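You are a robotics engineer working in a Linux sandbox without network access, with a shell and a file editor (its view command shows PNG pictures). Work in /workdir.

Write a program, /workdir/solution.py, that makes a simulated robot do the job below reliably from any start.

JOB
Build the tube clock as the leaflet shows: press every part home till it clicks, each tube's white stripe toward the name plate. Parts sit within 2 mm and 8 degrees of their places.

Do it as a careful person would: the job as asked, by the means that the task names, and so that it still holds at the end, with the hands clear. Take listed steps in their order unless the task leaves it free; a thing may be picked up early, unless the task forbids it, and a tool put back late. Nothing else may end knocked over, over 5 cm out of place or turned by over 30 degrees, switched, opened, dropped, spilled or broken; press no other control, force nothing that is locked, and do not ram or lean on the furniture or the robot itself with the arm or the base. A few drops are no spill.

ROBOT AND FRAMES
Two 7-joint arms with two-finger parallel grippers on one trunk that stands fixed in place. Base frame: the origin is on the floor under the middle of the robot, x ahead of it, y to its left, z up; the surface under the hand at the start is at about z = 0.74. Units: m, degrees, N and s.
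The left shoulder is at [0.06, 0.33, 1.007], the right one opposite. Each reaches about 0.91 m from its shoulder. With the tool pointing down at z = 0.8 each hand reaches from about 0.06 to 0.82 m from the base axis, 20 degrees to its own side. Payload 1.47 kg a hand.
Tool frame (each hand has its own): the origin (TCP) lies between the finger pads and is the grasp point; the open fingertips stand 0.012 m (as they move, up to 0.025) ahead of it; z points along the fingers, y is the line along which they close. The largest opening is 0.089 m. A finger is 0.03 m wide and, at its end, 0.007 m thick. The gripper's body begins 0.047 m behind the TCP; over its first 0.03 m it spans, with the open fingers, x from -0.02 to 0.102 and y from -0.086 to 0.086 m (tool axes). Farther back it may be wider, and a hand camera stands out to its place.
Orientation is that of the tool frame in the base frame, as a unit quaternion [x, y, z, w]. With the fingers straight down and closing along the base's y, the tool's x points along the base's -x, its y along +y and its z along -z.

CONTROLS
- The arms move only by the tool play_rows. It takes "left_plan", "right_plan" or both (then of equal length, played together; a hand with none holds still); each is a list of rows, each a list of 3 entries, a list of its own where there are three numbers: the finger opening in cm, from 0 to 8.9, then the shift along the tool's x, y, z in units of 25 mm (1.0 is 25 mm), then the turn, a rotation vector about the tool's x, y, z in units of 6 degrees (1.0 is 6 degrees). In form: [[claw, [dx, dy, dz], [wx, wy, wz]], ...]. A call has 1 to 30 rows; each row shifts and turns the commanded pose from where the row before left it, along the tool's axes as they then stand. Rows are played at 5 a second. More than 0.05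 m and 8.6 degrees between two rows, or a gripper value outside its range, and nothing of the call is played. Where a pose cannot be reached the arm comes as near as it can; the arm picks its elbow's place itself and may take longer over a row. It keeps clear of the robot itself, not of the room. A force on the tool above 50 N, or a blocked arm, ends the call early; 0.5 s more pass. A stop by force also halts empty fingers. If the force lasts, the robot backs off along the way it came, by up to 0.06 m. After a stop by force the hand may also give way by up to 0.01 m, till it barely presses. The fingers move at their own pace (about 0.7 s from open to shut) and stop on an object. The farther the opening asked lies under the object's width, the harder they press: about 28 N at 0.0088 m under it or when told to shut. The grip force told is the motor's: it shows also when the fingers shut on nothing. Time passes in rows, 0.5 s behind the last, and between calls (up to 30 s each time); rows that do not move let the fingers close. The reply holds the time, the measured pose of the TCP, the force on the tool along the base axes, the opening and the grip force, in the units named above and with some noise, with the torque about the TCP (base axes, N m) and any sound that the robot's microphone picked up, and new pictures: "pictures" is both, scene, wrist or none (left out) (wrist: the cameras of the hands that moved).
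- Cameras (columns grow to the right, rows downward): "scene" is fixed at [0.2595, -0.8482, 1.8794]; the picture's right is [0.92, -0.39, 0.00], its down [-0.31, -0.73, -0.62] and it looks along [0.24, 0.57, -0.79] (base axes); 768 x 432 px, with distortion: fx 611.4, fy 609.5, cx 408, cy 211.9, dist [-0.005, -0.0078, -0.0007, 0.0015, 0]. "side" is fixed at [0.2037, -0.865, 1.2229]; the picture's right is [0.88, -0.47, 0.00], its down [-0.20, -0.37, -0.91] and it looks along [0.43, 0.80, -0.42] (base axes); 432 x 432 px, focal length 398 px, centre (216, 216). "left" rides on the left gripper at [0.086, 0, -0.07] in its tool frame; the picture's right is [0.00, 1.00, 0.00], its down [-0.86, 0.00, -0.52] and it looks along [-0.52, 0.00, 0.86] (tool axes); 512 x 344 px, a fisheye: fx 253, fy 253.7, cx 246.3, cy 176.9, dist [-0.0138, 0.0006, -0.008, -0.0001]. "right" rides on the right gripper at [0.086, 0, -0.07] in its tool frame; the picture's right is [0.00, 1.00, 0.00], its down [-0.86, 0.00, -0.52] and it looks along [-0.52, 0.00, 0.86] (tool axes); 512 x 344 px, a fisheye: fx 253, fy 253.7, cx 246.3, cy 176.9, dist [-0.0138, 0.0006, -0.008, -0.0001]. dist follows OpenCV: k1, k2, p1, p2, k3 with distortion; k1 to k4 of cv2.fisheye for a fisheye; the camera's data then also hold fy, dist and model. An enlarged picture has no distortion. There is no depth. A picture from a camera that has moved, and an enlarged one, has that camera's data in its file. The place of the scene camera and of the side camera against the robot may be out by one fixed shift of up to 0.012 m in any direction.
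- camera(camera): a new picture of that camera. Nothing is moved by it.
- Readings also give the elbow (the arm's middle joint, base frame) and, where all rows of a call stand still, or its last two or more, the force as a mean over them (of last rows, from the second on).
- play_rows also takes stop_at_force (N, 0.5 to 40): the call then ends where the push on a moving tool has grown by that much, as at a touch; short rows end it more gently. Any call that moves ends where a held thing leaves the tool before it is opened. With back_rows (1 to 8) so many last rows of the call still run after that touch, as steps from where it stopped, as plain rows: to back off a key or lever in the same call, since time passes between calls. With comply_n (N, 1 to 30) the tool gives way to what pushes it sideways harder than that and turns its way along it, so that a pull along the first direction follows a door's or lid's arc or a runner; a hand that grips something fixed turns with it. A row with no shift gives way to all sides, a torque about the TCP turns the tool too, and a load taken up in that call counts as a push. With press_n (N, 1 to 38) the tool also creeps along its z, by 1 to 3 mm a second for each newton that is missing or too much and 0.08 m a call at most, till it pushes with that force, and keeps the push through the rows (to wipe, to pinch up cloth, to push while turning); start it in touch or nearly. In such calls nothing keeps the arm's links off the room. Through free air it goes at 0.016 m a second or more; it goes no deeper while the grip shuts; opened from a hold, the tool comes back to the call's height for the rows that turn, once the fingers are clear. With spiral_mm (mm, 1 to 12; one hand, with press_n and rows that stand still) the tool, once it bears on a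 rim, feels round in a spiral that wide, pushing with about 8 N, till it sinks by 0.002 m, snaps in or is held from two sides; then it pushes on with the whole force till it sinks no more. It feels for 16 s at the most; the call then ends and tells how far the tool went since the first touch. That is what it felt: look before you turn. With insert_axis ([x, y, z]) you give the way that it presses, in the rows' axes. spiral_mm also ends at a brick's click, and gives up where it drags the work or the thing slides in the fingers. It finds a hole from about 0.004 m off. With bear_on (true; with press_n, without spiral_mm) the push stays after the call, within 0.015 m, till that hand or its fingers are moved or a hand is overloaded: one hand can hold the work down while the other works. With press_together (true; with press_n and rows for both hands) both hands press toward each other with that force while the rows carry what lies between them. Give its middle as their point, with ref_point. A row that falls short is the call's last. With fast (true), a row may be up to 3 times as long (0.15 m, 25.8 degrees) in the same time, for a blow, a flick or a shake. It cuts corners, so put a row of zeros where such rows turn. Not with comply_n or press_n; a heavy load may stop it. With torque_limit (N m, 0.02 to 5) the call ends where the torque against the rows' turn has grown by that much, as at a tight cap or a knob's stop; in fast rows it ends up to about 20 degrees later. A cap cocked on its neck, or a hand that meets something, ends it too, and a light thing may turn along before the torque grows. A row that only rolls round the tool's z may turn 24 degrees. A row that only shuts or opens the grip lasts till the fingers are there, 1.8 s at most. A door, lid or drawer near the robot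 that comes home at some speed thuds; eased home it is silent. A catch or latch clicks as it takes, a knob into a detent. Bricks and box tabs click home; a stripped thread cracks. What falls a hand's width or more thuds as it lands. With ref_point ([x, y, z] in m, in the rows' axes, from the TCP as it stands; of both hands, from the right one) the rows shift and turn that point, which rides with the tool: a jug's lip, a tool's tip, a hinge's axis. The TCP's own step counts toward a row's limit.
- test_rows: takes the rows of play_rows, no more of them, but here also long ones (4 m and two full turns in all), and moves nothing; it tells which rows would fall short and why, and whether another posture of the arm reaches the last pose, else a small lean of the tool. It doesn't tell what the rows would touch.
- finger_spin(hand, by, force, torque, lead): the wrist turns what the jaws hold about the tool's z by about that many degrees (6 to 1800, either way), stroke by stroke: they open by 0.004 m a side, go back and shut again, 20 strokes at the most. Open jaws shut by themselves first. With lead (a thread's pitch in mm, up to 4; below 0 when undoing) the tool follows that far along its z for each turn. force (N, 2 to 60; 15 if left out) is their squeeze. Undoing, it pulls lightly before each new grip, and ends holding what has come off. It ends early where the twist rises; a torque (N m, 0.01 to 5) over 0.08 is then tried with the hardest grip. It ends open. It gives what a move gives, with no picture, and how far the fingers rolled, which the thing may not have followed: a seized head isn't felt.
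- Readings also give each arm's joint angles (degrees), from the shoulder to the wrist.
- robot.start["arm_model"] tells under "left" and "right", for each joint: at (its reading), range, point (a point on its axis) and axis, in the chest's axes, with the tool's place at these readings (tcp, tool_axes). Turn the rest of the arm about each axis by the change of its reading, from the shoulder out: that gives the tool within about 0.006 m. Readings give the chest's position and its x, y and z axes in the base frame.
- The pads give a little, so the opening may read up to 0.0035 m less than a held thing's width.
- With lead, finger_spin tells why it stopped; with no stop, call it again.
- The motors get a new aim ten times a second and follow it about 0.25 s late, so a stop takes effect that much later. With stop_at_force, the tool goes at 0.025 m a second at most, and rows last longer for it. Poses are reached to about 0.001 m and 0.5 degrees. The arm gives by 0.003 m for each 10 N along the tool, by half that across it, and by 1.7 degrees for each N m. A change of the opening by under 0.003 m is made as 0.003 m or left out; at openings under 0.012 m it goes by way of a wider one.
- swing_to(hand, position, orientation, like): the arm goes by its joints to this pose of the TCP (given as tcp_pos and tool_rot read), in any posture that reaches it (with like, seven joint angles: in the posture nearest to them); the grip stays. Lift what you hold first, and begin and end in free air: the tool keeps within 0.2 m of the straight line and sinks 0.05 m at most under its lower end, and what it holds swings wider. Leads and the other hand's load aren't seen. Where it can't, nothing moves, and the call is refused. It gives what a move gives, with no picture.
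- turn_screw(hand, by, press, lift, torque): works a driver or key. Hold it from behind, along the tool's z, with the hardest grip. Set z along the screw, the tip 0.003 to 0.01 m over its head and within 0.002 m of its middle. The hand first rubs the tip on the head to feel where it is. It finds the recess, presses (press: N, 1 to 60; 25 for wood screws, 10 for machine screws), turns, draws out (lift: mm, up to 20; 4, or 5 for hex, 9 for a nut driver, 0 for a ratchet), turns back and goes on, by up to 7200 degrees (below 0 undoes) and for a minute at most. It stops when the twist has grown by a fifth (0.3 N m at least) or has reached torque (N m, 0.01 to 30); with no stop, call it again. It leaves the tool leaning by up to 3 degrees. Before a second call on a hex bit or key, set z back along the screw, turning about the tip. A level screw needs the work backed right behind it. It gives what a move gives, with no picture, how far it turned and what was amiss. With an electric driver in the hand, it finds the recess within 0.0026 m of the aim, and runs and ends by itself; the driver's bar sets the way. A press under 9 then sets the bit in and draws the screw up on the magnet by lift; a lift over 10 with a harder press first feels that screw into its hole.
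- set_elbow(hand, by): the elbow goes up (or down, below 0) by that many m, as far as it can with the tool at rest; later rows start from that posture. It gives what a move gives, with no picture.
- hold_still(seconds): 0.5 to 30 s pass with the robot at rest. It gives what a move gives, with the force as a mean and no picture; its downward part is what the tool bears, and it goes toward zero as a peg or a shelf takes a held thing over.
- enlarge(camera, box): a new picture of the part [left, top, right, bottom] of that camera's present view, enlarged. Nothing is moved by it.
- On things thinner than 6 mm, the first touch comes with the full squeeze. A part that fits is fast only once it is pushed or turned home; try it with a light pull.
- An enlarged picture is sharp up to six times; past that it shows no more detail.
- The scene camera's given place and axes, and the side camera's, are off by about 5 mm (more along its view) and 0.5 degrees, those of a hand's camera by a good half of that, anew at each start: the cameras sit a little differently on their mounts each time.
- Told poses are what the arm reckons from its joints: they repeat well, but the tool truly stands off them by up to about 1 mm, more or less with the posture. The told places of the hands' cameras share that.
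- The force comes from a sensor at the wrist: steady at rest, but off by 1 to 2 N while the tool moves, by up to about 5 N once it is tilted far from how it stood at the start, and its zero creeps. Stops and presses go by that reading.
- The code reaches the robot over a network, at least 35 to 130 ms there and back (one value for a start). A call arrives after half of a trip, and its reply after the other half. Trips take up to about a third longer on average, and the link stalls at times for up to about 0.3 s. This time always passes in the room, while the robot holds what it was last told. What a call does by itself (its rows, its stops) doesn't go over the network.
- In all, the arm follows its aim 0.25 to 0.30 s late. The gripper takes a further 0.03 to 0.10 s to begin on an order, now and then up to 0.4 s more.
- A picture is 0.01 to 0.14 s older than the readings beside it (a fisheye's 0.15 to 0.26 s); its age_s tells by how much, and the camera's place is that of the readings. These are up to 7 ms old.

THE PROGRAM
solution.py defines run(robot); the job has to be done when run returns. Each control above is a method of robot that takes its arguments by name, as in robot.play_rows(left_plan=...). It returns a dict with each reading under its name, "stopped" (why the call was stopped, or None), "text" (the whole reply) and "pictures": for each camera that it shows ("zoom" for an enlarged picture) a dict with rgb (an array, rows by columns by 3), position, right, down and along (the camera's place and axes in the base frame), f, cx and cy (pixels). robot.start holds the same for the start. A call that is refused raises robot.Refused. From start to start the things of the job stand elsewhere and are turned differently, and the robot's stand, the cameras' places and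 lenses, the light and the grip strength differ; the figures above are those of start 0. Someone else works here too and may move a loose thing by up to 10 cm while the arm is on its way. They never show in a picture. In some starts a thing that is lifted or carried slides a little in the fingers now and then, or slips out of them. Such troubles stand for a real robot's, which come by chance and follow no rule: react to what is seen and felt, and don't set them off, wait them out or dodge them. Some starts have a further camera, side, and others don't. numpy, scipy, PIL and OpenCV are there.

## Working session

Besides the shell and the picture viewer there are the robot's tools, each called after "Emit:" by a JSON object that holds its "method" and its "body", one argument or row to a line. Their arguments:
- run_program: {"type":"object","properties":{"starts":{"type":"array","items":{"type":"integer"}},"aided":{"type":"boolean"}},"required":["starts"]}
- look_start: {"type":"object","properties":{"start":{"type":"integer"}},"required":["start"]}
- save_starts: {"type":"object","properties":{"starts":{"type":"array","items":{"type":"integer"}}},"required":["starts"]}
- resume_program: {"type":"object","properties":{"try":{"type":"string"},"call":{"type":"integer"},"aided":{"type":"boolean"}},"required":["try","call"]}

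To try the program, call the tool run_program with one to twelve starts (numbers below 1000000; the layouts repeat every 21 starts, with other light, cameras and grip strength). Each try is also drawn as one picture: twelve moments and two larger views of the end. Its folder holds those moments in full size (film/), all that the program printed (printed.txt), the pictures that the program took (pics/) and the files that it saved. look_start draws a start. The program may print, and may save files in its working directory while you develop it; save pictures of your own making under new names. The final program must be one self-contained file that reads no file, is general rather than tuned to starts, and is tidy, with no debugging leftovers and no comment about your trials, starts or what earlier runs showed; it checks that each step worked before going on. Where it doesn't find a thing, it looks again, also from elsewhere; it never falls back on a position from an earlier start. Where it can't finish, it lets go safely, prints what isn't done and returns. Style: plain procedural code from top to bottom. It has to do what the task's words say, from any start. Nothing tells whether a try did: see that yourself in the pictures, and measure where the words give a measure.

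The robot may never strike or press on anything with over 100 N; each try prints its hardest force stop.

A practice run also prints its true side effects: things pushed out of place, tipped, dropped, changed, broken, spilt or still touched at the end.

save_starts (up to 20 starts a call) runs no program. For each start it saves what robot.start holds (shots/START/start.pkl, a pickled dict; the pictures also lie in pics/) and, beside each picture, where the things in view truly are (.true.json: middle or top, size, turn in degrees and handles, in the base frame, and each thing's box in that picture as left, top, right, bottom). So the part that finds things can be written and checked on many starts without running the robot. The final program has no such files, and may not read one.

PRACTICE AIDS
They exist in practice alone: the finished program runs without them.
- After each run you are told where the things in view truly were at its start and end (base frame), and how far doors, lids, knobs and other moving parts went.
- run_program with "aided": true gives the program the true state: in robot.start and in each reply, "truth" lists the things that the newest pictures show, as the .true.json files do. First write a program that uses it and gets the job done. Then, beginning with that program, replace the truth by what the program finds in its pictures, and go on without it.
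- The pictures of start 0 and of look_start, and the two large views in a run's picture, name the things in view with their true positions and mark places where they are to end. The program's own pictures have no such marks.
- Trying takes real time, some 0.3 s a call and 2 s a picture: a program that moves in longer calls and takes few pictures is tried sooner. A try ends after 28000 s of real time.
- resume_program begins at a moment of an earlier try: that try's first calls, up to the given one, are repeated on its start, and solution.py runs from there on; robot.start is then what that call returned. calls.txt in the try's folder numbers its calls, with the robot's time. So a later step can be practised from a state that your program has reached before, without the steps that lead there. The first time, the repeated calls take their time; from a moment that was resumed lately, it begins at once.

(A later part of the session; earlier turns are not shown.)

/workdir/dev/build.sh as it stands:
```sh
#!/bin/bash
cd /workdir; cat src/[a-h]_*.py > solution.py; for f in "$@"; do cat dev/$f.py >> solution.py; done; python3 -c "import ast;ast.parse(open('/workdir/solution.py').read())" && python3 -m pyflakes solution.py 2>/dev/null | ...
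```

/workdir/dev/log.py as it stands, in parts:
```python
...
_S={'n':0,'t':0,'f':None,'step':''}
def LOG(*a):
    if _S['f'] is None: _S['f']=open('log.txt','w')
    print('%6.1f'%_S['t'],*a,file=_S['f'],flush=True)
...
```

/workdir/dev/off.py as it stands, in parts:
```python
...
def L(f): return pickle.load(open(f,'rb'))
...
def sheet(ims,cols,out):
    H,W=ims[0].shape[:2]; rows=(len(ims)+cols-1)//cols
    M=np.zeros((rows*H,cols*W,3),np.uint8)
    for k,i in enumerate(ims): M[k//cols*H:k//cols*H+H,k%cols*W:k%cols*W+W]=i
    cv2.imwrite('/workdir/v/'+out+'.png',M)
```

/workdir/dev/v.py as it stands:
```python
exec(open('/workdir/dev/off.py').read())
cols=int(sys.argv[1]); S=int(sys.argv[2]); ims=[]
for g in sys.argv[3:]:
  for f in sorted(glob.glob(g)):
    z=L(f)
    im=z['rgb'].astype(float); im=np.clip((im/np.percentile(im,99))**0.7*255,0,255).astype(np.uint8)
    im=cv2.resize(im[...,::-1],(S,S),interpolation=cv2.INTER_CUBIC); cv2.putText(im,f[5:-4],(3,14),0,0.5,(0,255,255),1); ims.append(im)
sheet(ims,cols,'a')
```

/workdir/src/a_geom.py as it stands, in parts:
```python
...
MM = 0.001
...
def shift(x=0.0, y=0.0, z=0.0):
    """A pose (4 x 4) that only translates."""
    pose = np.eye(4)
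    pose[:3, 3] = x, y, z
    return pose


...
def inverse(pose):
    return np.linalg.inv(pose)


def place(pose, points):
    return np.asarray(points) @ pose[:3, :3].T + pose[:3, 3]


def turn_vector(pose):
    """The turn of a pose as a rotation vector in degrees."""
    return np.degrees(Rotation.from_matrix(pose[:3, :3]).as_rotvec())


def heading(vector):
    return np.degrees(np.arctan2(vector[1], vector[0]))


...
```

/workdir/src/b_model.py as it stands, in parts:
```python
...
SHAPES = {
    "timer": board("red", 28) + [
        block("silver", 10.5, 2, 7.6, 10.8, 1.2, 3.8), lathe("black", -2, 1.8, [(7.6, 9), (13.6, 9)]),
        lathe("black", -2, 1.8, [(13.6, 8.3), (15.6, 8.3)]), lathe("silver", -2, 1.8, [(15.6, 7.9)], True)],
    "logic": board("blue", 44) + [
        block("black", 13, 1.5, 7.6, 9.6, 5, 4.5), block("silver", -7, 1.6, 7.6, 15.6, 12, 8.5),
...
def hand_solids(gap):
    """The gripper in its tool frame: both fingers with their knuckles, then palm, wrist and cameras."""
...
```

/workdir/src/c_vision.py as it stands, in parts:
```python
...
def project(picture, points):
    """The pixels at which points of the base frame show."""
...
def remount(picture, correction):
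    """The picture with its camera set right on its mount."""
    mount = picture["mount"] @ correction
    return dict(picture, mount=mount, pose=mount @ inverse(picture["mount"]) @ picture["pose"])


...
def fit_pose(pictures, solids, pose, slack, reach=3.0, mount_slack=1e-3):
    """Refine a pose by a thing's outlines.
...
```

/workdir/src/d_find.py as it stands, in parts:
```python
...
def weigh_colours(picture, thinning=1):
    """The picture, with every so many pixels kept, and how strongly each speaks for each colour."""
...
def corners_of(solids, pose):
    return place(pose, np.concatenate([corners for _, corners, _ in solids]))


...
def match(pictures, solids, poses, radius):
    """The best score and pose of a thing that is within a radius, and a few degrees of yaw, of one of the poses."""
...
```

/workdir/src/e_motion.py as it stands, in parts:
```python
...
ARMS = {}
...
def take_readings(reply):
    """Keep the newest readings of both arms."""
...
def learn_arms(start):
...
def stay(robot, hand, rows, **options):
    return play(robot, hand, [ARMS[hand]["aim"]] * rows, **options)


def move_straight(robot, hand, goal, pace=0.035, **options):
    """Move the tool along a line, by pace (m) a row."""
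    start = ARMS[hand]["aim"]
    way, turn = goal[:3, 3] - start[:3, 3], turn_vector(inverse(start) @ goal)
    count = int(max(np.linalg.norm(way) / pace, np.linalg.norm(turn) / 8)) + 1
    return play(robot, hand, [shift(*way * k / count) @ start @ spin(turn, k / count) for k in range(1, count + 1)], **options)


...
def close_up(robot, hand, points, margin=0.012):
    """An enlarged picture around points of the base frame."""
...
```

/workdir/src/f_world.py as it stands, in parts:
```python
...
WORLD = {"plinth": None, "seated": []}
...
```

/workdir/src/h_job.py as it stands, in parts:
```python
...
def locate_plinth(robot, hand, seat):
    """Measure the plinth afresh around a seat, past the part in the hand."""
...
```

View /workdir/v/a.png

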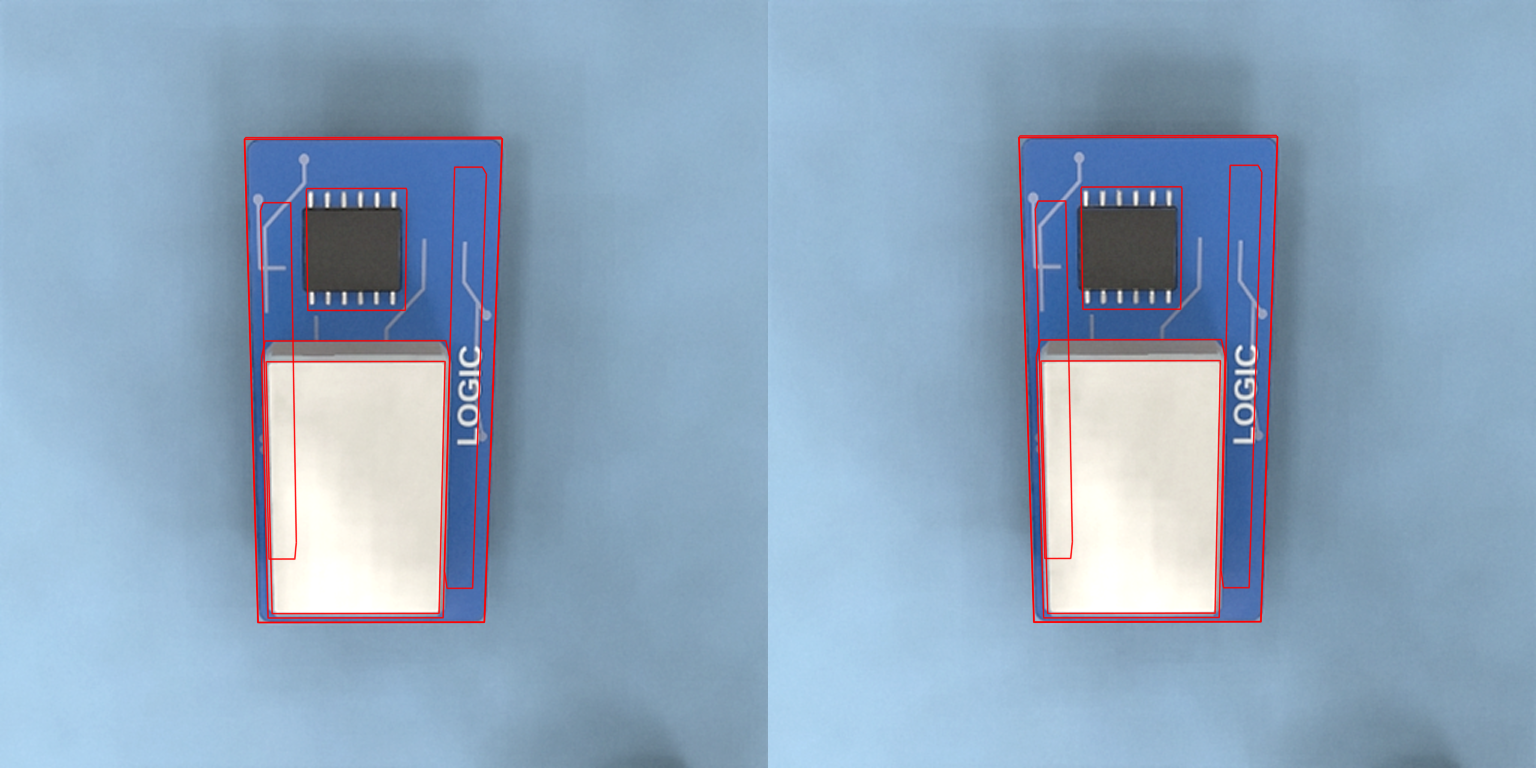

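```bash
cd /workdir; cat > dev/x1.py <<'E'


def run(robot):
    take_readings(robot.start); hand=HAND; arm=ARMS[hand]; arm['aim']=arm['tool']; _S['step']='x'
    load=arm['load']; held=load['held']; seat=inverse(WORLD['plinth'])@load['target']
    locate_plinth(robot,hand,seat); home=WORLD['plinth']@seat
    err=lambda: (inverse(home)@arm['tool']@held)[:3,3]*1000
    goal=lambda x,y,z: home@shift(x*MM,y*MM,z*MM)@inverse(held)
    def snap():
        close_up(robot,hand,corners_of(SHAPES[load['kind']],arm['tool']@held),0.02)
    move_straight(robot,hand,goal(0,0,90)); move_straight(robot,hand,goal(0,0,30))
    for x,y in [(-2.7,-0.6),(-2.7,0),(-3.4,-0.6),(-2,-0.6),(-2.7,-1.2)]:
        move_straight(robot,hand,goal(x,y,12)); move_straight(robot,hand,goal(x,y,9),0.005); e0=err()
        r=stay(robot,hand,6,press_n=5,comply_n=2,bear_on=True); e2=err(); f2=np.array(r[hand+'_ft_force'])@home[:3,:3]
        LOG('T',x,y,e0,e2,f2)
    move_straight(robot,hand,goal(0,0,12)); move_straight(robot,hand,goal(0,0,9),0.005)
    r=stay(robot,hand,6,press_n=5,comply_n=2,bear_on=True); LOG('rim',err()); snap()
    r=stay(robot,hand,6,press_n=16,spiral_mm=4); LOG('spiral',err(),r['stopped'],r.get('heard'),r['text'][-700:]); snap()
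E
dev/build.sh log state x1
```

```text
1205 solution.py
```

Emit:
{"method": "resume_program", "body": {
  "try": "runs/017_start6",
  "call": 120
}}

```text
start 6: the program ran to its end; ended at 213 s after 27 calls; force stops 0; side effects: clock logic is still touched; picture: runs/019_start6/film.png
truly, at the start (base frame, m): clock plinth middle [0.547, 0.084, 0.76], turned -81.0 degrees; logic module middle [0.714, 0.057, 0.748], turned 57.0 degrees; timer module middle [0.41, 0.168, 0.748], turned -139.0 degrees; power module middle [0.632, 0.551, 0.75], turned 4.0 degrees; buzzer module middle [0.519, 0.315, 0.749], turned -142.0 degrees; smoked hood middle [0.517, -0.201, 0.753], turned -152.0 degrees; brass knob middle [0.708, -0.005, 0.748], turned 97.0 degrees; brass knob middle [0.807, -0.226, 0.748], turned -85.0 degrees; dot lamp middle [0.41, 0.285, 0.762], turned -70.0 degrees; dot lamp middle [0.679, 0.137, 0.762], turned -170.0 degrees; glow tube middle [0.805, 0.329, 0.771], turned -59.0 degrees; glow tube middle [0.629, 0.481, 0.771], turned 1.0 degrees; glow tube middle [0.756, 0.225, 0.771], turned 104.0 degrees; glow tube middle [0.485, -0.095, 0.771], turned -92.0 degrees; glow tube middle [0.763, -0.199, 0.771], turned 44.0 degrees; glow tube middle [0.682, -0.075, 0.771], turned 76.0 degrees
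truly, at the end (base frame, m): clock plinth middle [0.547, 0.084, 0.76], turned -81.0 degrees; logic module middle [0.564, 0.142, 0.772], turned -81.0 degrees; timer module middle [0.571, 0.098, 0.772], turned -80.0 degrees; power module middle [0.632, 0.551, 0.75], turned 4.0 degrees; buzzer module middle [0.519, 0.315, 0.749], turned -142.0 degrees; smoked hood middle [0.517, -0.201, 0.753], turned -152.0 degrees; brass knob middle [0.708, -0.005, 0.748], turned 97.0 degrees; brass knob middle [0.807, -0.226, 0.748], turned -85.0 degrees; dot lamp middle [0.41, 0.285, 0.762], turned -70.0 degrees; dot lamp middle [0.679, 0.137, 0.762], turned -170.0 degrees; glow tube middle [0.805, 0.329, 0.771], turned -59.0 degrees; glow tube middle [0.629, 0.481, 0.771], turned 1.0 degrees; glow tube middle [0.756, 0.225, 0.771], turned 104.0 degrees; glow tube middle [0.485, -0.095, 0.771], turned -92.0 degrees; glow tube middle [0.763, -0.199, 0.771], turned 44.0 degrees; glow tube middle [0.682, -0.075, 0.771], turned 76.0 degrees
```

```bash
cd /workdir; cat runs/019_start6/log.txt; python3 dev/o1.py runs/019_start6/002* runs/019_start6/003*
```

```text
 181.4   fit 1.00 #1 [ 0.06  0.03 -0.   -0.   -0.    0.01] 
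 187.0 T -2.7 -0.6 [-2.42 -0.56  8.41] [-2.2  -0.4   5.71] [-1.2  -1.84  5.3 ]
 190.6 T -2.7 0 [-3.83  0.18  6.49] [-2.84 -0.59  5.79] [-0.68 -1.11  4.7 ]
 193.9 T -3.4 -0.6 [-3.67 -0.76  6.69] [-2.98 -0.51  5.9 ] [-0.1 -1.3  5.4]
 197.2 T -2 -0.6 [-2.71 -0.58  6.92] [-2.35 -0.48  5.63] [-0.76 -1.6   5.8 ]
 200.7 T -2.7 -1.2 [-3.45 -0.89  8.  ] [-2.8  -0.61  6.1 ] [-0.64  1.11  4.7 ]
 204.3 rim [-0.    0.44  6.32]
 211.8   stop stopped in row 6 (left hand): it sank and bears again, or is held from two sides; the commanded pose is now the measured one snap z 0.7971 gap 0.0168 [1.1, 0.1, 2.1]
 211.8 spiral [-1.95 -0.42 -0.2 ] stopped in row 6 (left hand): it sank and bears again, or is held from two sides; the commanded pose is now the measured one snap .4998, 1.0302]
right_tool_rot: [0.954, -0.301, 0.001, -0.001]
right_ft_force: [0.3, -0.1, -0.3]
right_mean force: [0.03, -0.04, -0.23]
right_wrist_torque: [0.03, 0.05, 0.02]
right_finger_gap: 0.0196
right_grip_force: 0.0
right_joint angles: [-36.6, -40.2, -0.8, 140.9, -0.4, 79.1, -2.2]
right_elbow: [-0.0597, -0.242, 1.2649]
left joints allow a turn about the tool's z of: [150.0, -270.0]
the left tool went since the first touch: [-0.0013, 0.0019, -0.0065]
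chest position: [0.0001, 0.0001, 1.0071]
chest axes: [[1.0, 0.0, 0.0], [0.0, 1.0, 0.0], [0.0, 0.0, 1.0]]
heard: snap
stopped in row 6 (left hand): it sank and bears again, or is held from two sides; the commanded pose is now the measured one
runs/019_start6/002_snap_x.pkl held [ 6.77  1.6  33.7 ] grasp [-7.    1.6  33.99]
 in hand 0.875 [2.07 0.37 0.31]
 plinth 0.9210526315789473 [-0.12  0.21  0.  ]
runs/019_start6/003_snap_x.pkl held [ 6.77  1.6  33.7 ] grasp [-7.    1.6  33.99]
 in hand 0.85 [1.82 0.35 0.13]
 plinth 1.0 [-0.16 -0.21  0.  ]
```

```bash
cd /workdir; ls runs/017_start0/*hood* runs/017_start3/*hood* | head -12; python3 dev/v.py 3 480 'runs/017_start3/*pick_hood*' 'runs/017_start3/*locate_hood*' $(ls runs/017_start0/*locate_hood* | head -2) $(ls runs/017_start11/*locate_hood* | head -2); grep -h "PUSH hood" runs/017_*/log.txt | cut -c1-250 | head -8
```

```text
runs/017_start0/041_examin_hood.pkl
runs/017_start0/042_pick_hood.pkl
runs/017_start0/043_locate_hood.pkl
runs/017_start0/052_examin_hood.pkl
runs/017_start0/053_pick_hood.pkl
runs/017_start0/054_locate_hood.pkl
runs/017_start0/063_examin_hood.pkl
runs/017_start0/064_pick_hood.pkl
runs/017_start0/065_locate_hood.pkl
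runs/017_start0/074_examin_hood.pkl
runs/017_start0/075_pick_hood.pkl
runs/017_start0/076_locate_hood.pkl
 492.7   PUSH hood r  8:5.5(-0.4,0.7) w8:3.9(-0.8,0.9) 14:3.8(-0.7,0.9) w14:3.6(-1.2,0.8) 20:3.4(-1.4,0.8) w20:3.2(-1.6,0.9) 26:3.1(-1.7,0.9) w26:3.0(-1.7,0.9) 2:3.2(0.7,2.8)
 507.4   PUSH hood r  8:6.2(1.2,-0.8) w8:6.0(0.9,-1.1) 14:5.8(0.8,-1.2) w14:5.7(1.0,-1.1) 2:7.6(3.7,-0.2)
 525.6   PUSH hood r  8:3.0(-0.8,1.0) w8:2.9(-0.9,0.7) 14:2.9(-1.0,0.6) w14:2.5(-1.1,0.6) 20:2.3(-1.2,0.4) 26:2.2(-1.6,0.4) 2:2.8(1.7,1.2)
 434.7   PUSH hood r  8:4.6(-0.9,0.0) w8:4.0(-0.8,-0.1) 14:3.8(-0.9,-0.3) w14:3.6(-1.2,-0.2) 20:3.2(-1.5,0.0) w20:3.1(-1.7,0.1) 26:2.8(-1.9,0.1) w26:2.6(-2.3,-0.1) 2:0.6(0.7,-0.7)
 447.0   PUSH hood r  8:1.7(0.5,-0.2) 14:0.1(0.5,-0.2) 20:-0.6(0.6,-0.1) 26:-1.1(0.8,-0.3)snap 2:-1.1(1.2,-0.3)
```

View /workdir/v/a.png

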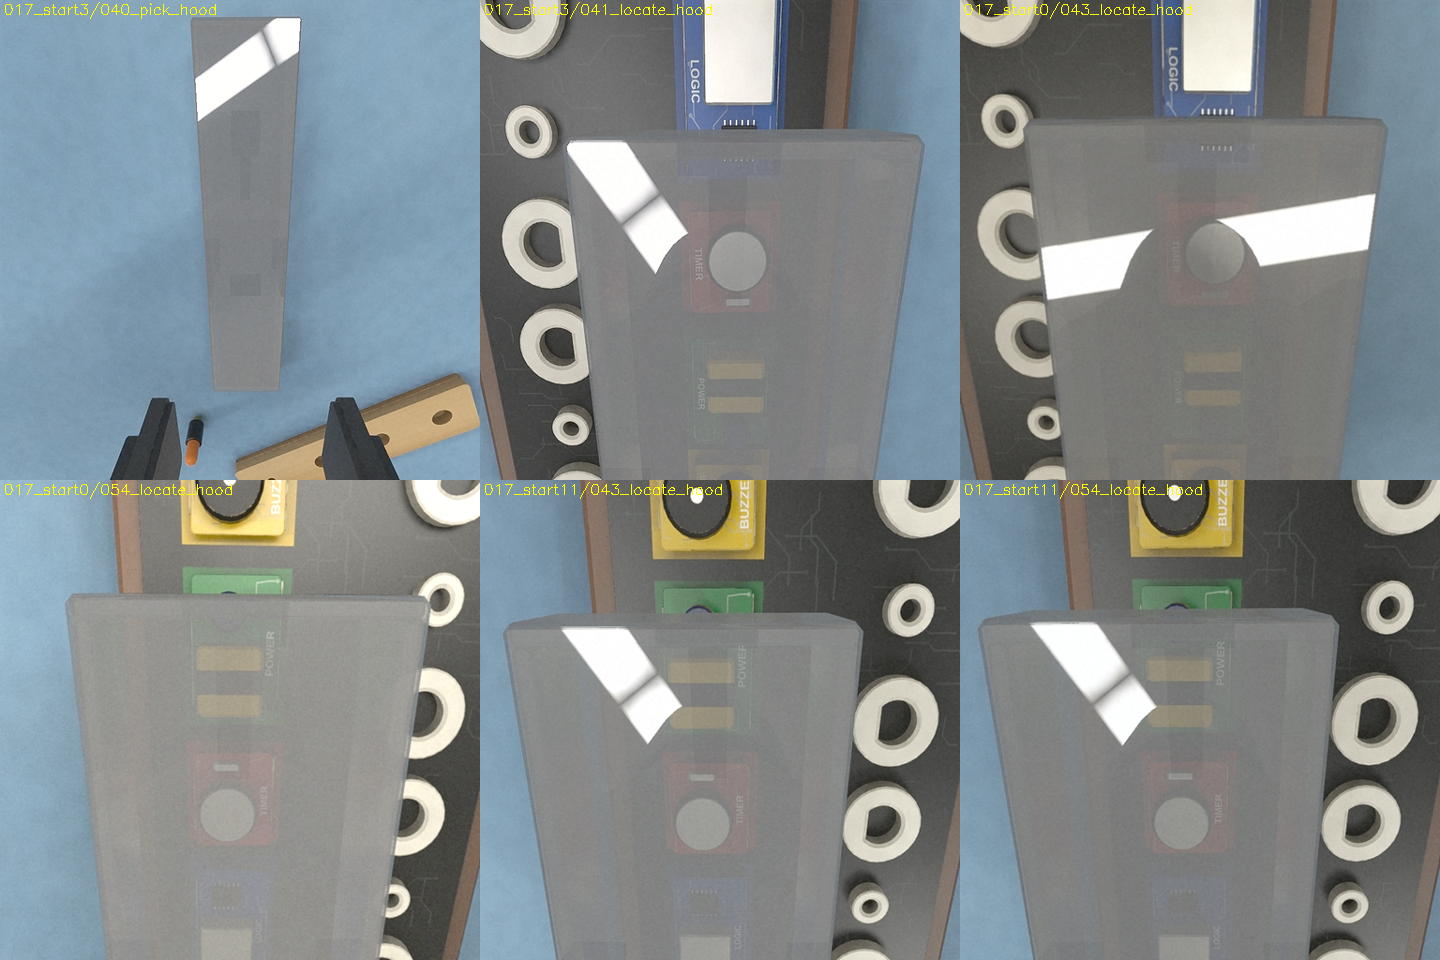

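```bash
cd /workdir; cat > dev/o3.py <<'E'
exec(open('/workdir/dev/off.py').read())
for f in ('d_find','e_motion','f_world'): exec(open(f'/workdir/src/{f}.py').read())
def six(T): return np.r_[T[:3,3]*1000,turn_vector(T)]
ims=[]
for f in sys.argv[1:]:
    z=L(f); z['layers']=cv2.split(cv2.GaussianBlur(z['rgb'].astype(np.float32),(0,0),0.8))
    k=z['load']['kind']; P=z['tool']@z['load']['held']
    p,s,_=fit_pose([z],SHAPES[k],P,[4,0.7,2,0.3,3,0.3],5); print(f[5:],'gap %.1f'%(z['gap']*1000),'held',z['load']['held'][:3,3]*1000,' fit %.2f'%s,six(inverse(P)@p))
    im=z['rgb'].astype(float); im=np.clip((im/np.percentile(im,99))**0.7*255,0,255).astype(np.uint8)[...,::-1].copy()
    for solids,pose,col in ((SHAPES[k],P,(0,0,255)),(SHAPES[k],p,(0,255,0))):
        for _,V,tr in solids:
            h=cv2.convexHull(project(z,place(pose,V)).astype(np.float32)); cv2.polylines(im,[np.round(h*16).astype(np.int32)],True,col,1,cv2.LINE_AA,4)
    ims.append(im)
sheet(ims[:6],3,'a')
E
python3 dev/o3.py runs/017_start3/*locate_hood* $(ls runs/017_start0/*locate_hood* | head -3) runs/017_start11/*locate_hood*;  grep -h -B7 "PUSH hood" runs/017_start3/log.txt | cut -c1-200 | head -12
```

```text
017_start3/041_locate_hood.pkl gap 40.0 held [ 0.05 -0.   34.9 ]  fit 0.62 [ 1.05 -0.26  0.13  0.02 -0.16 -0.08]
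017_start0/043_locate_hood.pkl gap 39.9 held [ 0.2 -0.  35.1]  fit 0.81 [ 0.8   0.39 -0.34 -0.03  0.27  0.19]
017_start0/054_locate_hood.pkl gap 39.9 held [ 0.41 -0.   35.  ]  fit 0.36 [-0.12  0.02 -0.16 -0.    0.56  0.03]
017_start0/065_locate_hood.pkl gap 39.9 held [ 0.51 -0.   35.3 ]  fit 0.32 [-0.75  0.12 -0.31 -0.01  0.35  0.02]
017_start11/043_locate_hood.pkl gap 40.0 held [-0.24 -0.   34.9 ]  fit 0.34 [-0.96 -0.13  0.07  0.01 -0.55 -0.01]
017_start11/054_locate_hood.pkl gap 40.0 held [-0.37 -0.   35.6 ]  fit 0.24 [-0.32  0.05 -0.16 -0.    0.25  0.  ]
017_start11/065_locate_hood.pkl gap 40.0 held [-0.53 -0.   35.  ]  fit 0.34 [ 0.26 -0.02 -0.    0.   -0.28 -0.04]
017_start11/076_locate_hood.pkl gap 40.0 held [-0.07 -0.   34.9 ]  fit 0.30 [ 0.3  -0.01  0.05  0.   -0.01 -0.02]
017_start11/087_locate_hood.pkl gap 40.5 held [-0.67 -0.   35.  ]  fit 0.00 [-0.  0.  0. -0. -0. -0.]
017_start11/098_locate_hood.pkl gap 40.0 held [-0.46 -0.   34.4 ]  fit 0.28 [-0.9  -0.03  0.13  0.   -0.23 -0.01]
017_start11/109_locate_hood.pkl gap 40.0 held [-0.64 -0.   34.6 ]  fit 0.41 [-0.71  0.08  0.1  -0.01  0.08  0.01]
017_start11/120_locate_hood.pkl gap 40.0 held [-0.62 -0.   35.2 ]  fit 0.00 [0. 0. 0. 0. 0. 0.]
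017_start11/131_locate_hood.pkl gap 40.0 held [-0.61 -0.   35.2 ]  fit 0.00 [ 0. -0.  0. -0. -0. -0.]
017_start11/142_locate_hood.pkl gap 40.0 held [ 0.26 -0.   34.7 ]  fit 0.00 [ 0.  0.  0.  0. -0. -0.]
017_start11/153_locate_hood.pkl gap 40.0 held [ 0.1 -0.  34.6]  fit 0.31 [ 0.81 -0.14  0.21  0.01 -0.93 -0.02]
 385.6   match 1.57 #39 [ 506.04 -243.39  740.  ] yaw 150 tilt 0
 385.6   fit 0.78 #39 [-0.7  -0.18 -0.    0.    0.    0.73] 
 385.6  PLAN hood right slant 0 w40 press grasp [ 0.    0.   34.39] 0.1s
 394.6   match 1.39 #40 [ 506.73 -245.58  740.  ] yaw 151 tilt 0
 394.6   fit 0.61 #40 [ 0.66 -0.1   0.   -0.   -0.   -0.18] 
 402.1   picked gap 40.0 [0.05 0.   0.51]
 408.9   fit 1.00 #41 [-0.92  0.99  0.   -0.   -0.    0.18] 
 434.7   PUSH hood r  8:4.6(-0.9,0.0) w8:4.0(-0.8,-0.1) 14:3.8(-0.9,-0.3) w14:3.6(-1.2,-0.2) 20:3.2(-1.5,0.0) w20:3.1(-1.7,0.1) 26:2.8(-1.9,0.1) w26:2.6(-2.3,-0.1) 2:0.6(0.7,-0.7)
 447.0   PUSH hood r  8:1.7(0.5,-0.2) 14:0.1(0.5,-0.2) 20:-0.6(0.6,-0.1) 26:-1.1(0.8,-0.3)snap 2:-1.1(1.2,-0.3)
```

View /workdir/v/a.png

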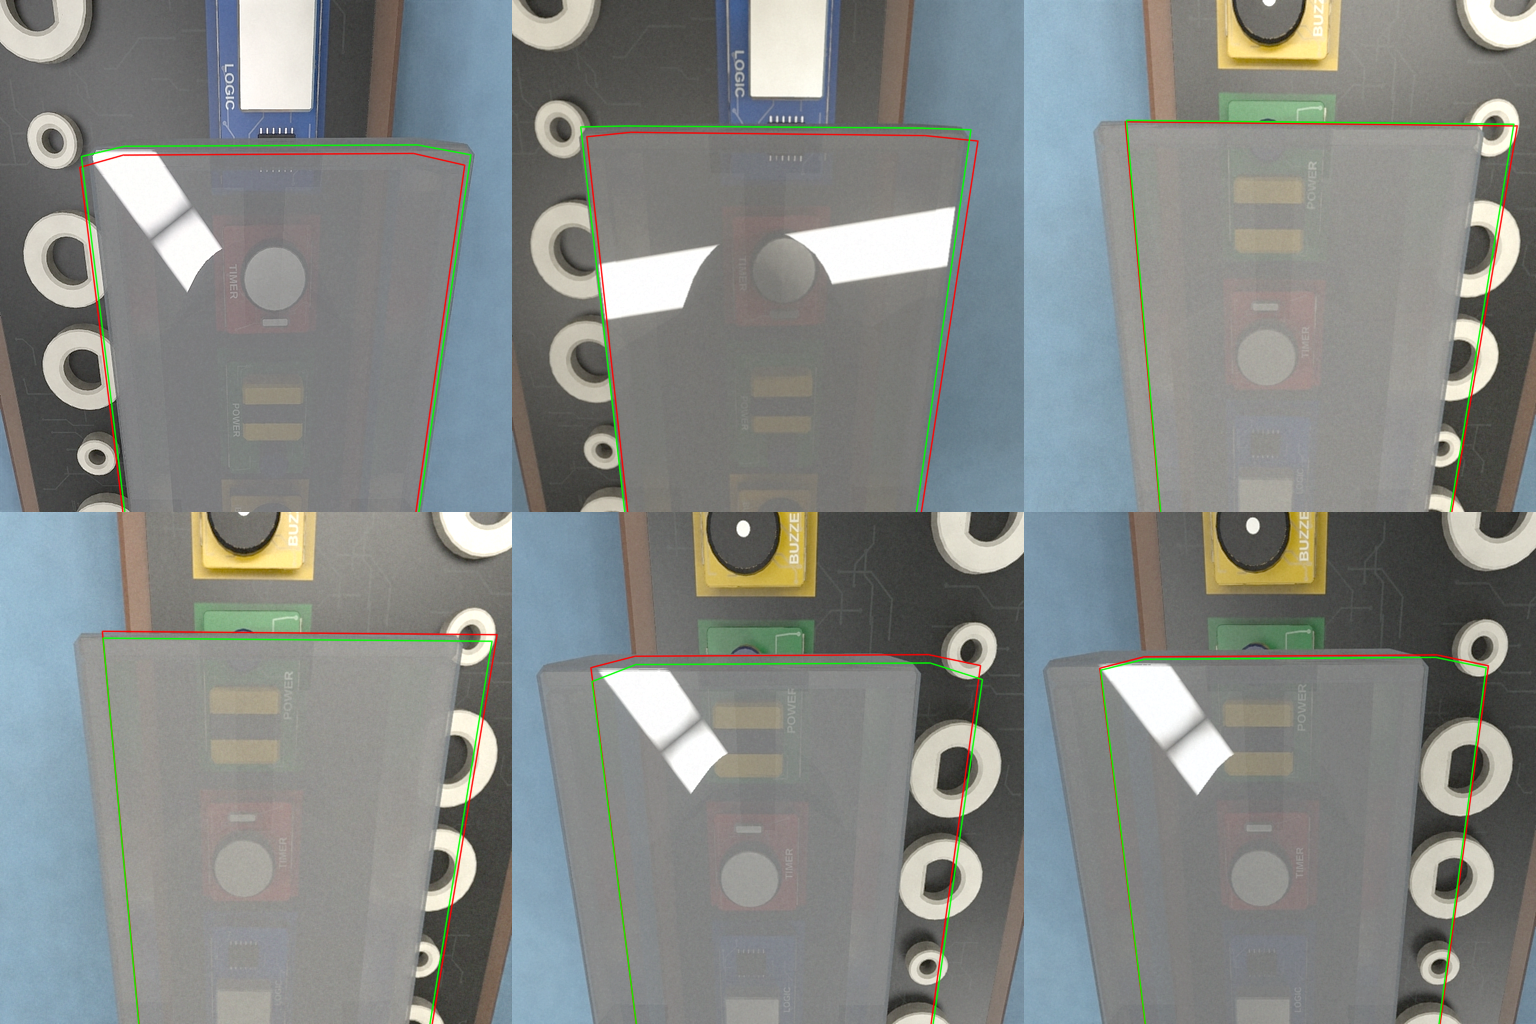

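```bash
cd /workdir; for s in 0 3 6 11; do echo == $s; head -7 runs/017_start$s/log.txt | cut -c1-200; grep PLAN runs/017_start$s/log.txt | head -8 | awk '{printf "%s:%s ",$3,$4} END{print ""}'; done; cat > dev/o4.py <<'E'
exec(open('/workdir/dev/off.py').read())
for f in ('d_find','e_motion','f_world'): exec(open(f'/workdir/src/{f}.py').read())
ims=[]
for f in sys.argv[1:]:
    z=L(f)
    im=z['rgb'].astype(float); im=np.clip((im/np.percentile(im,99))**0.6*255,0,255).astype(np.uint8)[...,::-1].copy()
    for _,V,tr in hand_solids(z['gap'])[0:6:3]:
            h=cv2.convexHull(project(z,place(z['tool'],V)).astype(np.float32)); cv2.polylines(im,[np.round(h*16).astype(np.int32)],True,(0,255,0),1,cv2.LINE_AA,4)
    cv2.putText(im,f[5:-4],(3,14),0,0.5,(0,0,255),1); ims.append(cv2.resize(im,(400,400),interpolation=cv2.INTER_AREA))
sheet(ims,4,'a')
E
python3 dev/o4.py runs/017_start*/*centre*
```

```text
== 0
  35.0  search plinth 0.53(0.509,-0.106) 0.45(0.509,-0.104)
  54.3   fit 0.95 #11 [-0.2  -0.01  0.    0.   -0.    0.28] [-1.02 -0.01  1.24  0.18  0.08 -0.34]
  54.3   fit 0.88 #11 [ 0.03  0.02 -0.    0.   -0.    0.15] [-0.32  0.22 -0.01  0.07  0.11 -0.13]
  62.0   fit 0.84 #12 [ 0.48  1.98 -1.97 -0.    0.   -0.  ] 
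  82.0   fit 0.89 #15 [ 1.22 -3.62  0.   -0.   -0.   -0.67] [-0.13 -1.19  0.33  0.03 -0.28  0.08]
  82.0   fit 0.77 #15 [ 0.    0.06  0.    0.   -0.   -0.08] [ 0.29 -0.03  0.13 -0.   -0.08  0.07]
  89.8   fit 0.95 #16 [-0.4  -0.51 -1.25 -0.    0.    0.  ] 
timer:left logic:left logic:left buzzer:left power:left power:left hood:right hood:right 
== 3
  34.7  search plinth 0.52(0.464,0.063) 0.45(0.464,0.065)
  54.0   fit 1.00 #11 [ 0.74  1.47  0.    0.   -0.   -0.9 ] [-2.1  -2.68  0.43 -0.08 -0.27  0.24]
  54.0   fit 0.95 #11 [ 0.01 -0.03 -0.   -0.   -0.    0.  ] [-0.18 -0.07  0.05 -0.03  0.05  0.  ]
  61.3   fit 0.93 #12 [ 1.25  0.92 -0.37 -0.    0.    0.  ] 
  81.4   fit 0.98 #15 [ 1.31 -1.82 -0.   -0.   -0.   -0.14] [ 3.83  0.31 -2.69  0.08  0.01 -0.01]
  81.4   fit 0.94 #15 [ 0.01  0.01 -0.   -0.   -0.   -0.09] [ 0.27  0.2   0.02  0.05 -0.07  0.06]
  89.3   fit 0.81 #16 [-0.15  0.31 -0.97  0.   -0.    0.  ] 
timer:left timer:left logic:left buzzer:left power:left hood:right knob:left knob:right 
== 6
  35.6  search plinth 0.81(0.550,0.084) 0.78(0.550,0.086)
  55.7   fit 0.97 #11 [-1.87 -4.14  0.   -0.    0.   -0.27] [ 0.44  0.43  1.94 -0.1   0.01 -0.27]
  55.7   fit 0.89 #11 [0.03 0.01 0.   0.   0.   0.1 ] [ 0.17  0.04  0.06  0.01 -0.02 -0.15]
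  62.5   fit 0.95 #12 [ 1.11 -1.33 -1.16  0.    0.   -0.  ] 
  83.9   fit 0.99 #15 [ 2.59 -1.11  0.    0.    0.   -0.47] [ 0.46 -0.03  0.99 -0.42 -0.09  0.34]
  83.9   fit 0.98 #15 [-0.01 -0.    0.   -0.    0.   -0.05] [ 0.18  0.    0.02 -0.   -0.05  0.04]
  91.4   fit 0.86 #16 [ 0.68  0.7  -1.96 -0.    0.    0.  ] 
timer:left logic:left logic:left buzzer:left buzzer:left power:left 
== 11
  35.4  search plinth 0.60(0.527,-0.071) 0.44(0.525,-0.072)
  54.4   fit 0.36 #11 [-3.08 -0.45  0.    0.   -0.    0.25] [-0.64 -2.63  0.45  0.11 -0.01  0.13]
  54.4   fit 0.42 #11 [ 0.2  -0.03  0.    0.    0.   -0.14] [ 0.07 -0.08 -0.08  0.02 -0.06  0.1 ]
  61.1   fit 0.23 #12 [ 0.15 -0.38  0.19  0.    0.    0.  ] 
  82.5   fit 0.98 #15 [-1.38 -6.21 -0.    0.    0.    0.4 ] [-1.02  1.79 -2.38 -0.09 -0.22 -0.07]
  82.5   fit 0.91 #15 [ 0.02 -0.   -0.   -0.    0.    0.02] [-0.1   0.03  0.01  0.01  0.03 -0.02]
  90.0   fit 0.95 #16 [ 1.18  0.31 -0.88 -0.    0.    0.  ] 
timer:left logic:left buzzer:left buzzer:left power:left hood:right hood:right hood:right 
```

View /workdir/v/a.png

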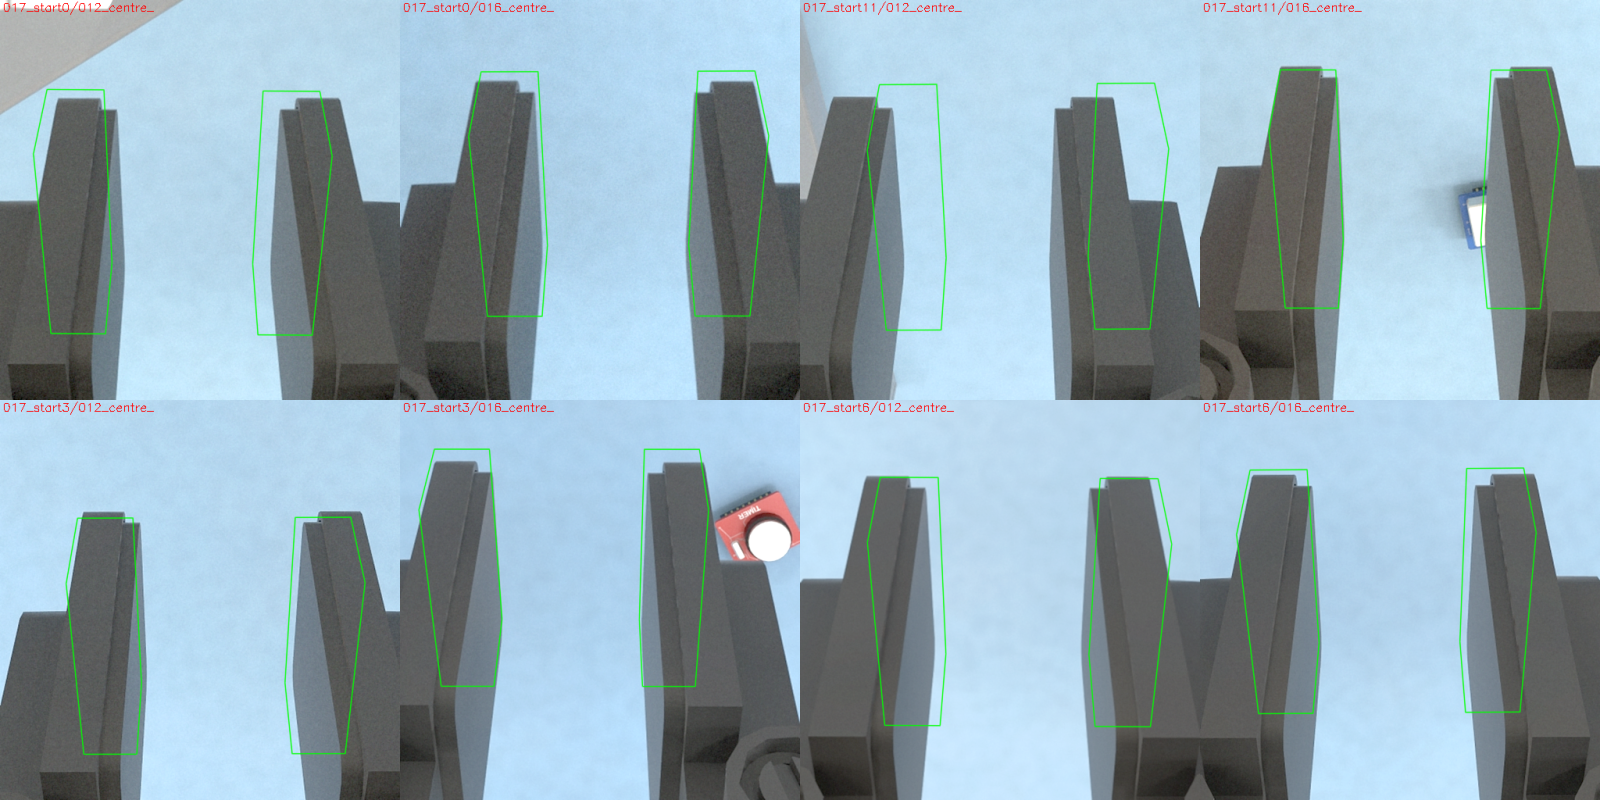

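```bash
cd /workdir; grep PLAN runs/017_start0/log.txt | awk '{printf "%s:%s ",$3,$4} END{print ""}'; cat > dev/c1.py <<'E'
exec(open('/workdir/dev/off.py').read())
for f in ('d_find','e_motion','f_world'): exec(open(f'/workdir/src/{f}.py').read())
def six(T): return np.r_[T[:3,3]*1000,turn_vector(T)]
def lay(z): z['layers']=cv2.split(cv2.GaussianBlur(z['rgb'].astype(np.float32),(0,0),0.8)); return z
for d in sys.argv[1:]:
    learn_arms(L('shots/%s/start.pkl'%d.split('start')[1]))
    for hand,n in (('right',9),('left',13)):
        zs=[lay(L(glob.glob(d+'/%03d_*'%k)[0])) for k in range(n,n+4)]
        A=ARMS[hand]
        zs=[remount(z,inverse(z['mount'])@z['tool']@A['mount']) for z in zs]
        f=zs.pop(); print(d,hand)
        fingers=[(c,k,i%3==0) for i,(c,k,_) in enumerate(hand_solids(f['gap'])[:6])]
        f['free']=np.ones_like(f['free'])
        p,s,_=fit_pose([f],fingers,f['tool'],[4,4,4,0,0,0],6); print('  fingers %.2f'%s,six(inverse(f['tool'])@p))
        for z in zs:
            sc,P=match([weigh_colours(z,2)],SHAPES['plinth'],[z['plinth']],0.015)
            rings=[(c,k,t and len(k)>4) for c,k,t in SHAPES['plinth']]
            Q,s,_=fit_pose([z],rings,P,[4,4,4,0.5,0.5,2],4); Q,s,_=fit_pose([z],SHAPES['plinth'],Q,[4,4,4,1,1,2],1)
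            print('  match %.2f'%sc,six(inverse(z['plinth'])@P),'fit %.2f'%s,Q[:3,3]*1000,'yaw %.2f'%heading(Q[:3,0]),'tilt',np.degrees(Q[:2,2]))
E
python3 dev/c1.py runs/017_start{0,3,6,11}
```

```text
timer:left logic:left logic:left buzzer:left power:left power:left hood:right hood:right hood:right hood:right hood:right hood:right hood:right hood:right hood:right hood:right hood:right 
runs/017_start0 right
  fingers 0.95 [ 1.66  2.68 -4.39  0.    0.   -0.  ]
  match 1.39 [1.65 0.25 0.   0.   0.   0.  ] fit 0.98 [ 507.82 -106.09  741.4 ] yaw 171.45 tilt [ 0.12 -0.09]
  match 1.20 [0.58 1.77 0.   0.   0.   0.  ] fit 0.84 [ 509.34 -106.49  741.44] yaw 171.43 tilt [0.19 0.04]
  match 0.99 [0. 0. 0. 0. 0. 0.] fit 0.87 [ 509.28 -105.56  741.35] yaw 171.41 tilt [0.24 0.45]
runs/017_start0 left
  fingers 0.93 [-1.11  0.21 -2.53 -0.    0.   -0.  ]
  match 1.02 [ 0.7  -4.95 -0.   -0.   -0.   -0.  ] fit 0.75 [ 508.75 -100.52  740.79] yaw 171.55 tilt [ 0.08 -0.17]
  match 1.20 [ 2.83 -2.12 -0.   -0.   -0.   -0.  ] fit 0.70 [ 506.8  -101.96  740.73] yaw 171.50 tilt [ 0.16 -1.07]
  match 1.30 [-0.47 -2.59  0.   -0.   -0.   -0.  ] fit 0.75 [ 508.98 -103.66  741.18] yaw 171.47 tilt [0.04 0.37]
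runs/017_start3 right
  fingers 0.95 [-0.34  3.8  -2.33  0.    0.   -0.  ]
  match 1.37 [ 1.4  -2.07  0.    0.    0.   -0.  ] fit 0.98 [461.28  62.01 741.85] yaw -124.61 tilt [-0.03  0.11]
  match 1.01 [ 6.22  4.19  0.    0.    0.   -0.  ] fit 0.98 [465.66  57.94 741.5 ] yaw -124.60 tilt [ 0.12 -0.21]
  match 1.43 [-2.33  3.45  0.    0.    0.   -0.  ] fit 0.93 [467.21  63.69 741.62] yaw -124.59 tilt [ 0.3  -0.11]
runs/017_start3 left
  fingers 0.95 [-1.54 -3.62  0.33 -0.    0.    0.  ]
  match 1.27 [ 3.42  2.38  0.   -0.   -0.    0.  ] fit 0.91 [465.64  58.47 737.53] yaw -125.05 tilt [-0.15 -0.02]
  match 1.16 [-2.05 -1.43 -0.   -0.   -0.    0.  ] fit 0.99 [463.51  65.24 737.66] yaw -125.06 tilt [ 0.31 -0.17]
  match 1.27 [ 3.34 -4.78 -0.   -0.   -0.    0.  ] fit 0.93 [458.62  59.94 737.56] yaw -125.05 tilt [-0.04  0.25]
runs/017_start6 right
  fingers 0.95 [ 2.88 -2.1  -2.73 -0.    0.    0.  ]
  match 1.01 [ 1.09 -3.56  0.    0.    0.   -0.  ] fit 0.97 [546.68  83.73 741.5 ] yaw -81.04 tilt [0.13 0.07]
  match 0.81 [-2.88 -2.05  0.    0.    0.   -1.5 ] fit 0.93 [546.77  86.81 741.15] yaw -81.01 tilt [ 0.17 -0.03]
  match 1.39 [-3.57 -6.16  0.    0.    0.   -0.  ] fit 0.76 [544.23  85.82 741.43] yaw -81.04 tilt [-0.12 -0.4 ]
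runs/017_start6 left
  fingers 0.95 [ 2.44  0.55 -3.05  0.    0.   -0.  ]
  match 1.40 [ 4.53 -3.28  0.   -0.   -0.    0.  ] fit 0.97 [543.35  81.08 740.16] yaw -80.79 tilt [0.32 0.23]
  match 1.10 [ 3.69  1.93  0.   -0.   -0.    0.  ] fit 1.00 [547.21  82.22 740.35] yaw -80.81 tilt [-0.22  0.08]
  match 1.07 [ 0.  0. -0. -0. -0.  0.] fit 0.98 [544.86  84.67 739.9 ] yaw -80.81 tilt [ 0.09 -0.27]
runs/017_start11 right
  fingers 0.77 [-1.78 -4.54 -3.61  0.   -0.    0.  ]
  match 1.16 [-0.38 -6.5   0.    0.    0.    0.  ] fit 0.97 [532.93 -75.4  742.03] yaw 53.83 tilt [-0.11 -0.14]
  match 1.10 [-6.99  1.05  0.    0.    0.    0.  ] fit 0.97 [524.06 -75.4  741.88] yaw 53.85 tilt [0.14 0.01]
  match 1.27 [-8.21 -7.11  0.    0.    0.    0.  ] fit 0.99 [528.23 -82.91 742.07] yaw 53.87 tilt [-0.3   0.17]
runs/017_start11 left
  fingers 0.95 [ 2.16  1.82  1.53 -0.    0.    0.  ]
  match 1.00 [-1.52 -2.15  0.    0.   -0.   -0.  ] fit 0.96 [528.97 -76.74 736.7 ] yaw 54.06 tilt [-0.04  0.04]
  match 1.21 [-3.07 -8.47  0.    0.   -0.   -0.  ] fit 0.80 [529.42 -80.16 736.8 ] yaw 54.05 tilt [0.11 0.25]
  match 1.11 [ 1.62 -5.01  0.    0.   -0.   -0.  ] fit 0.97 [532.19 -78.07 737.  ] yaw 54.04 tilt [-0.01 -0.09]
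```

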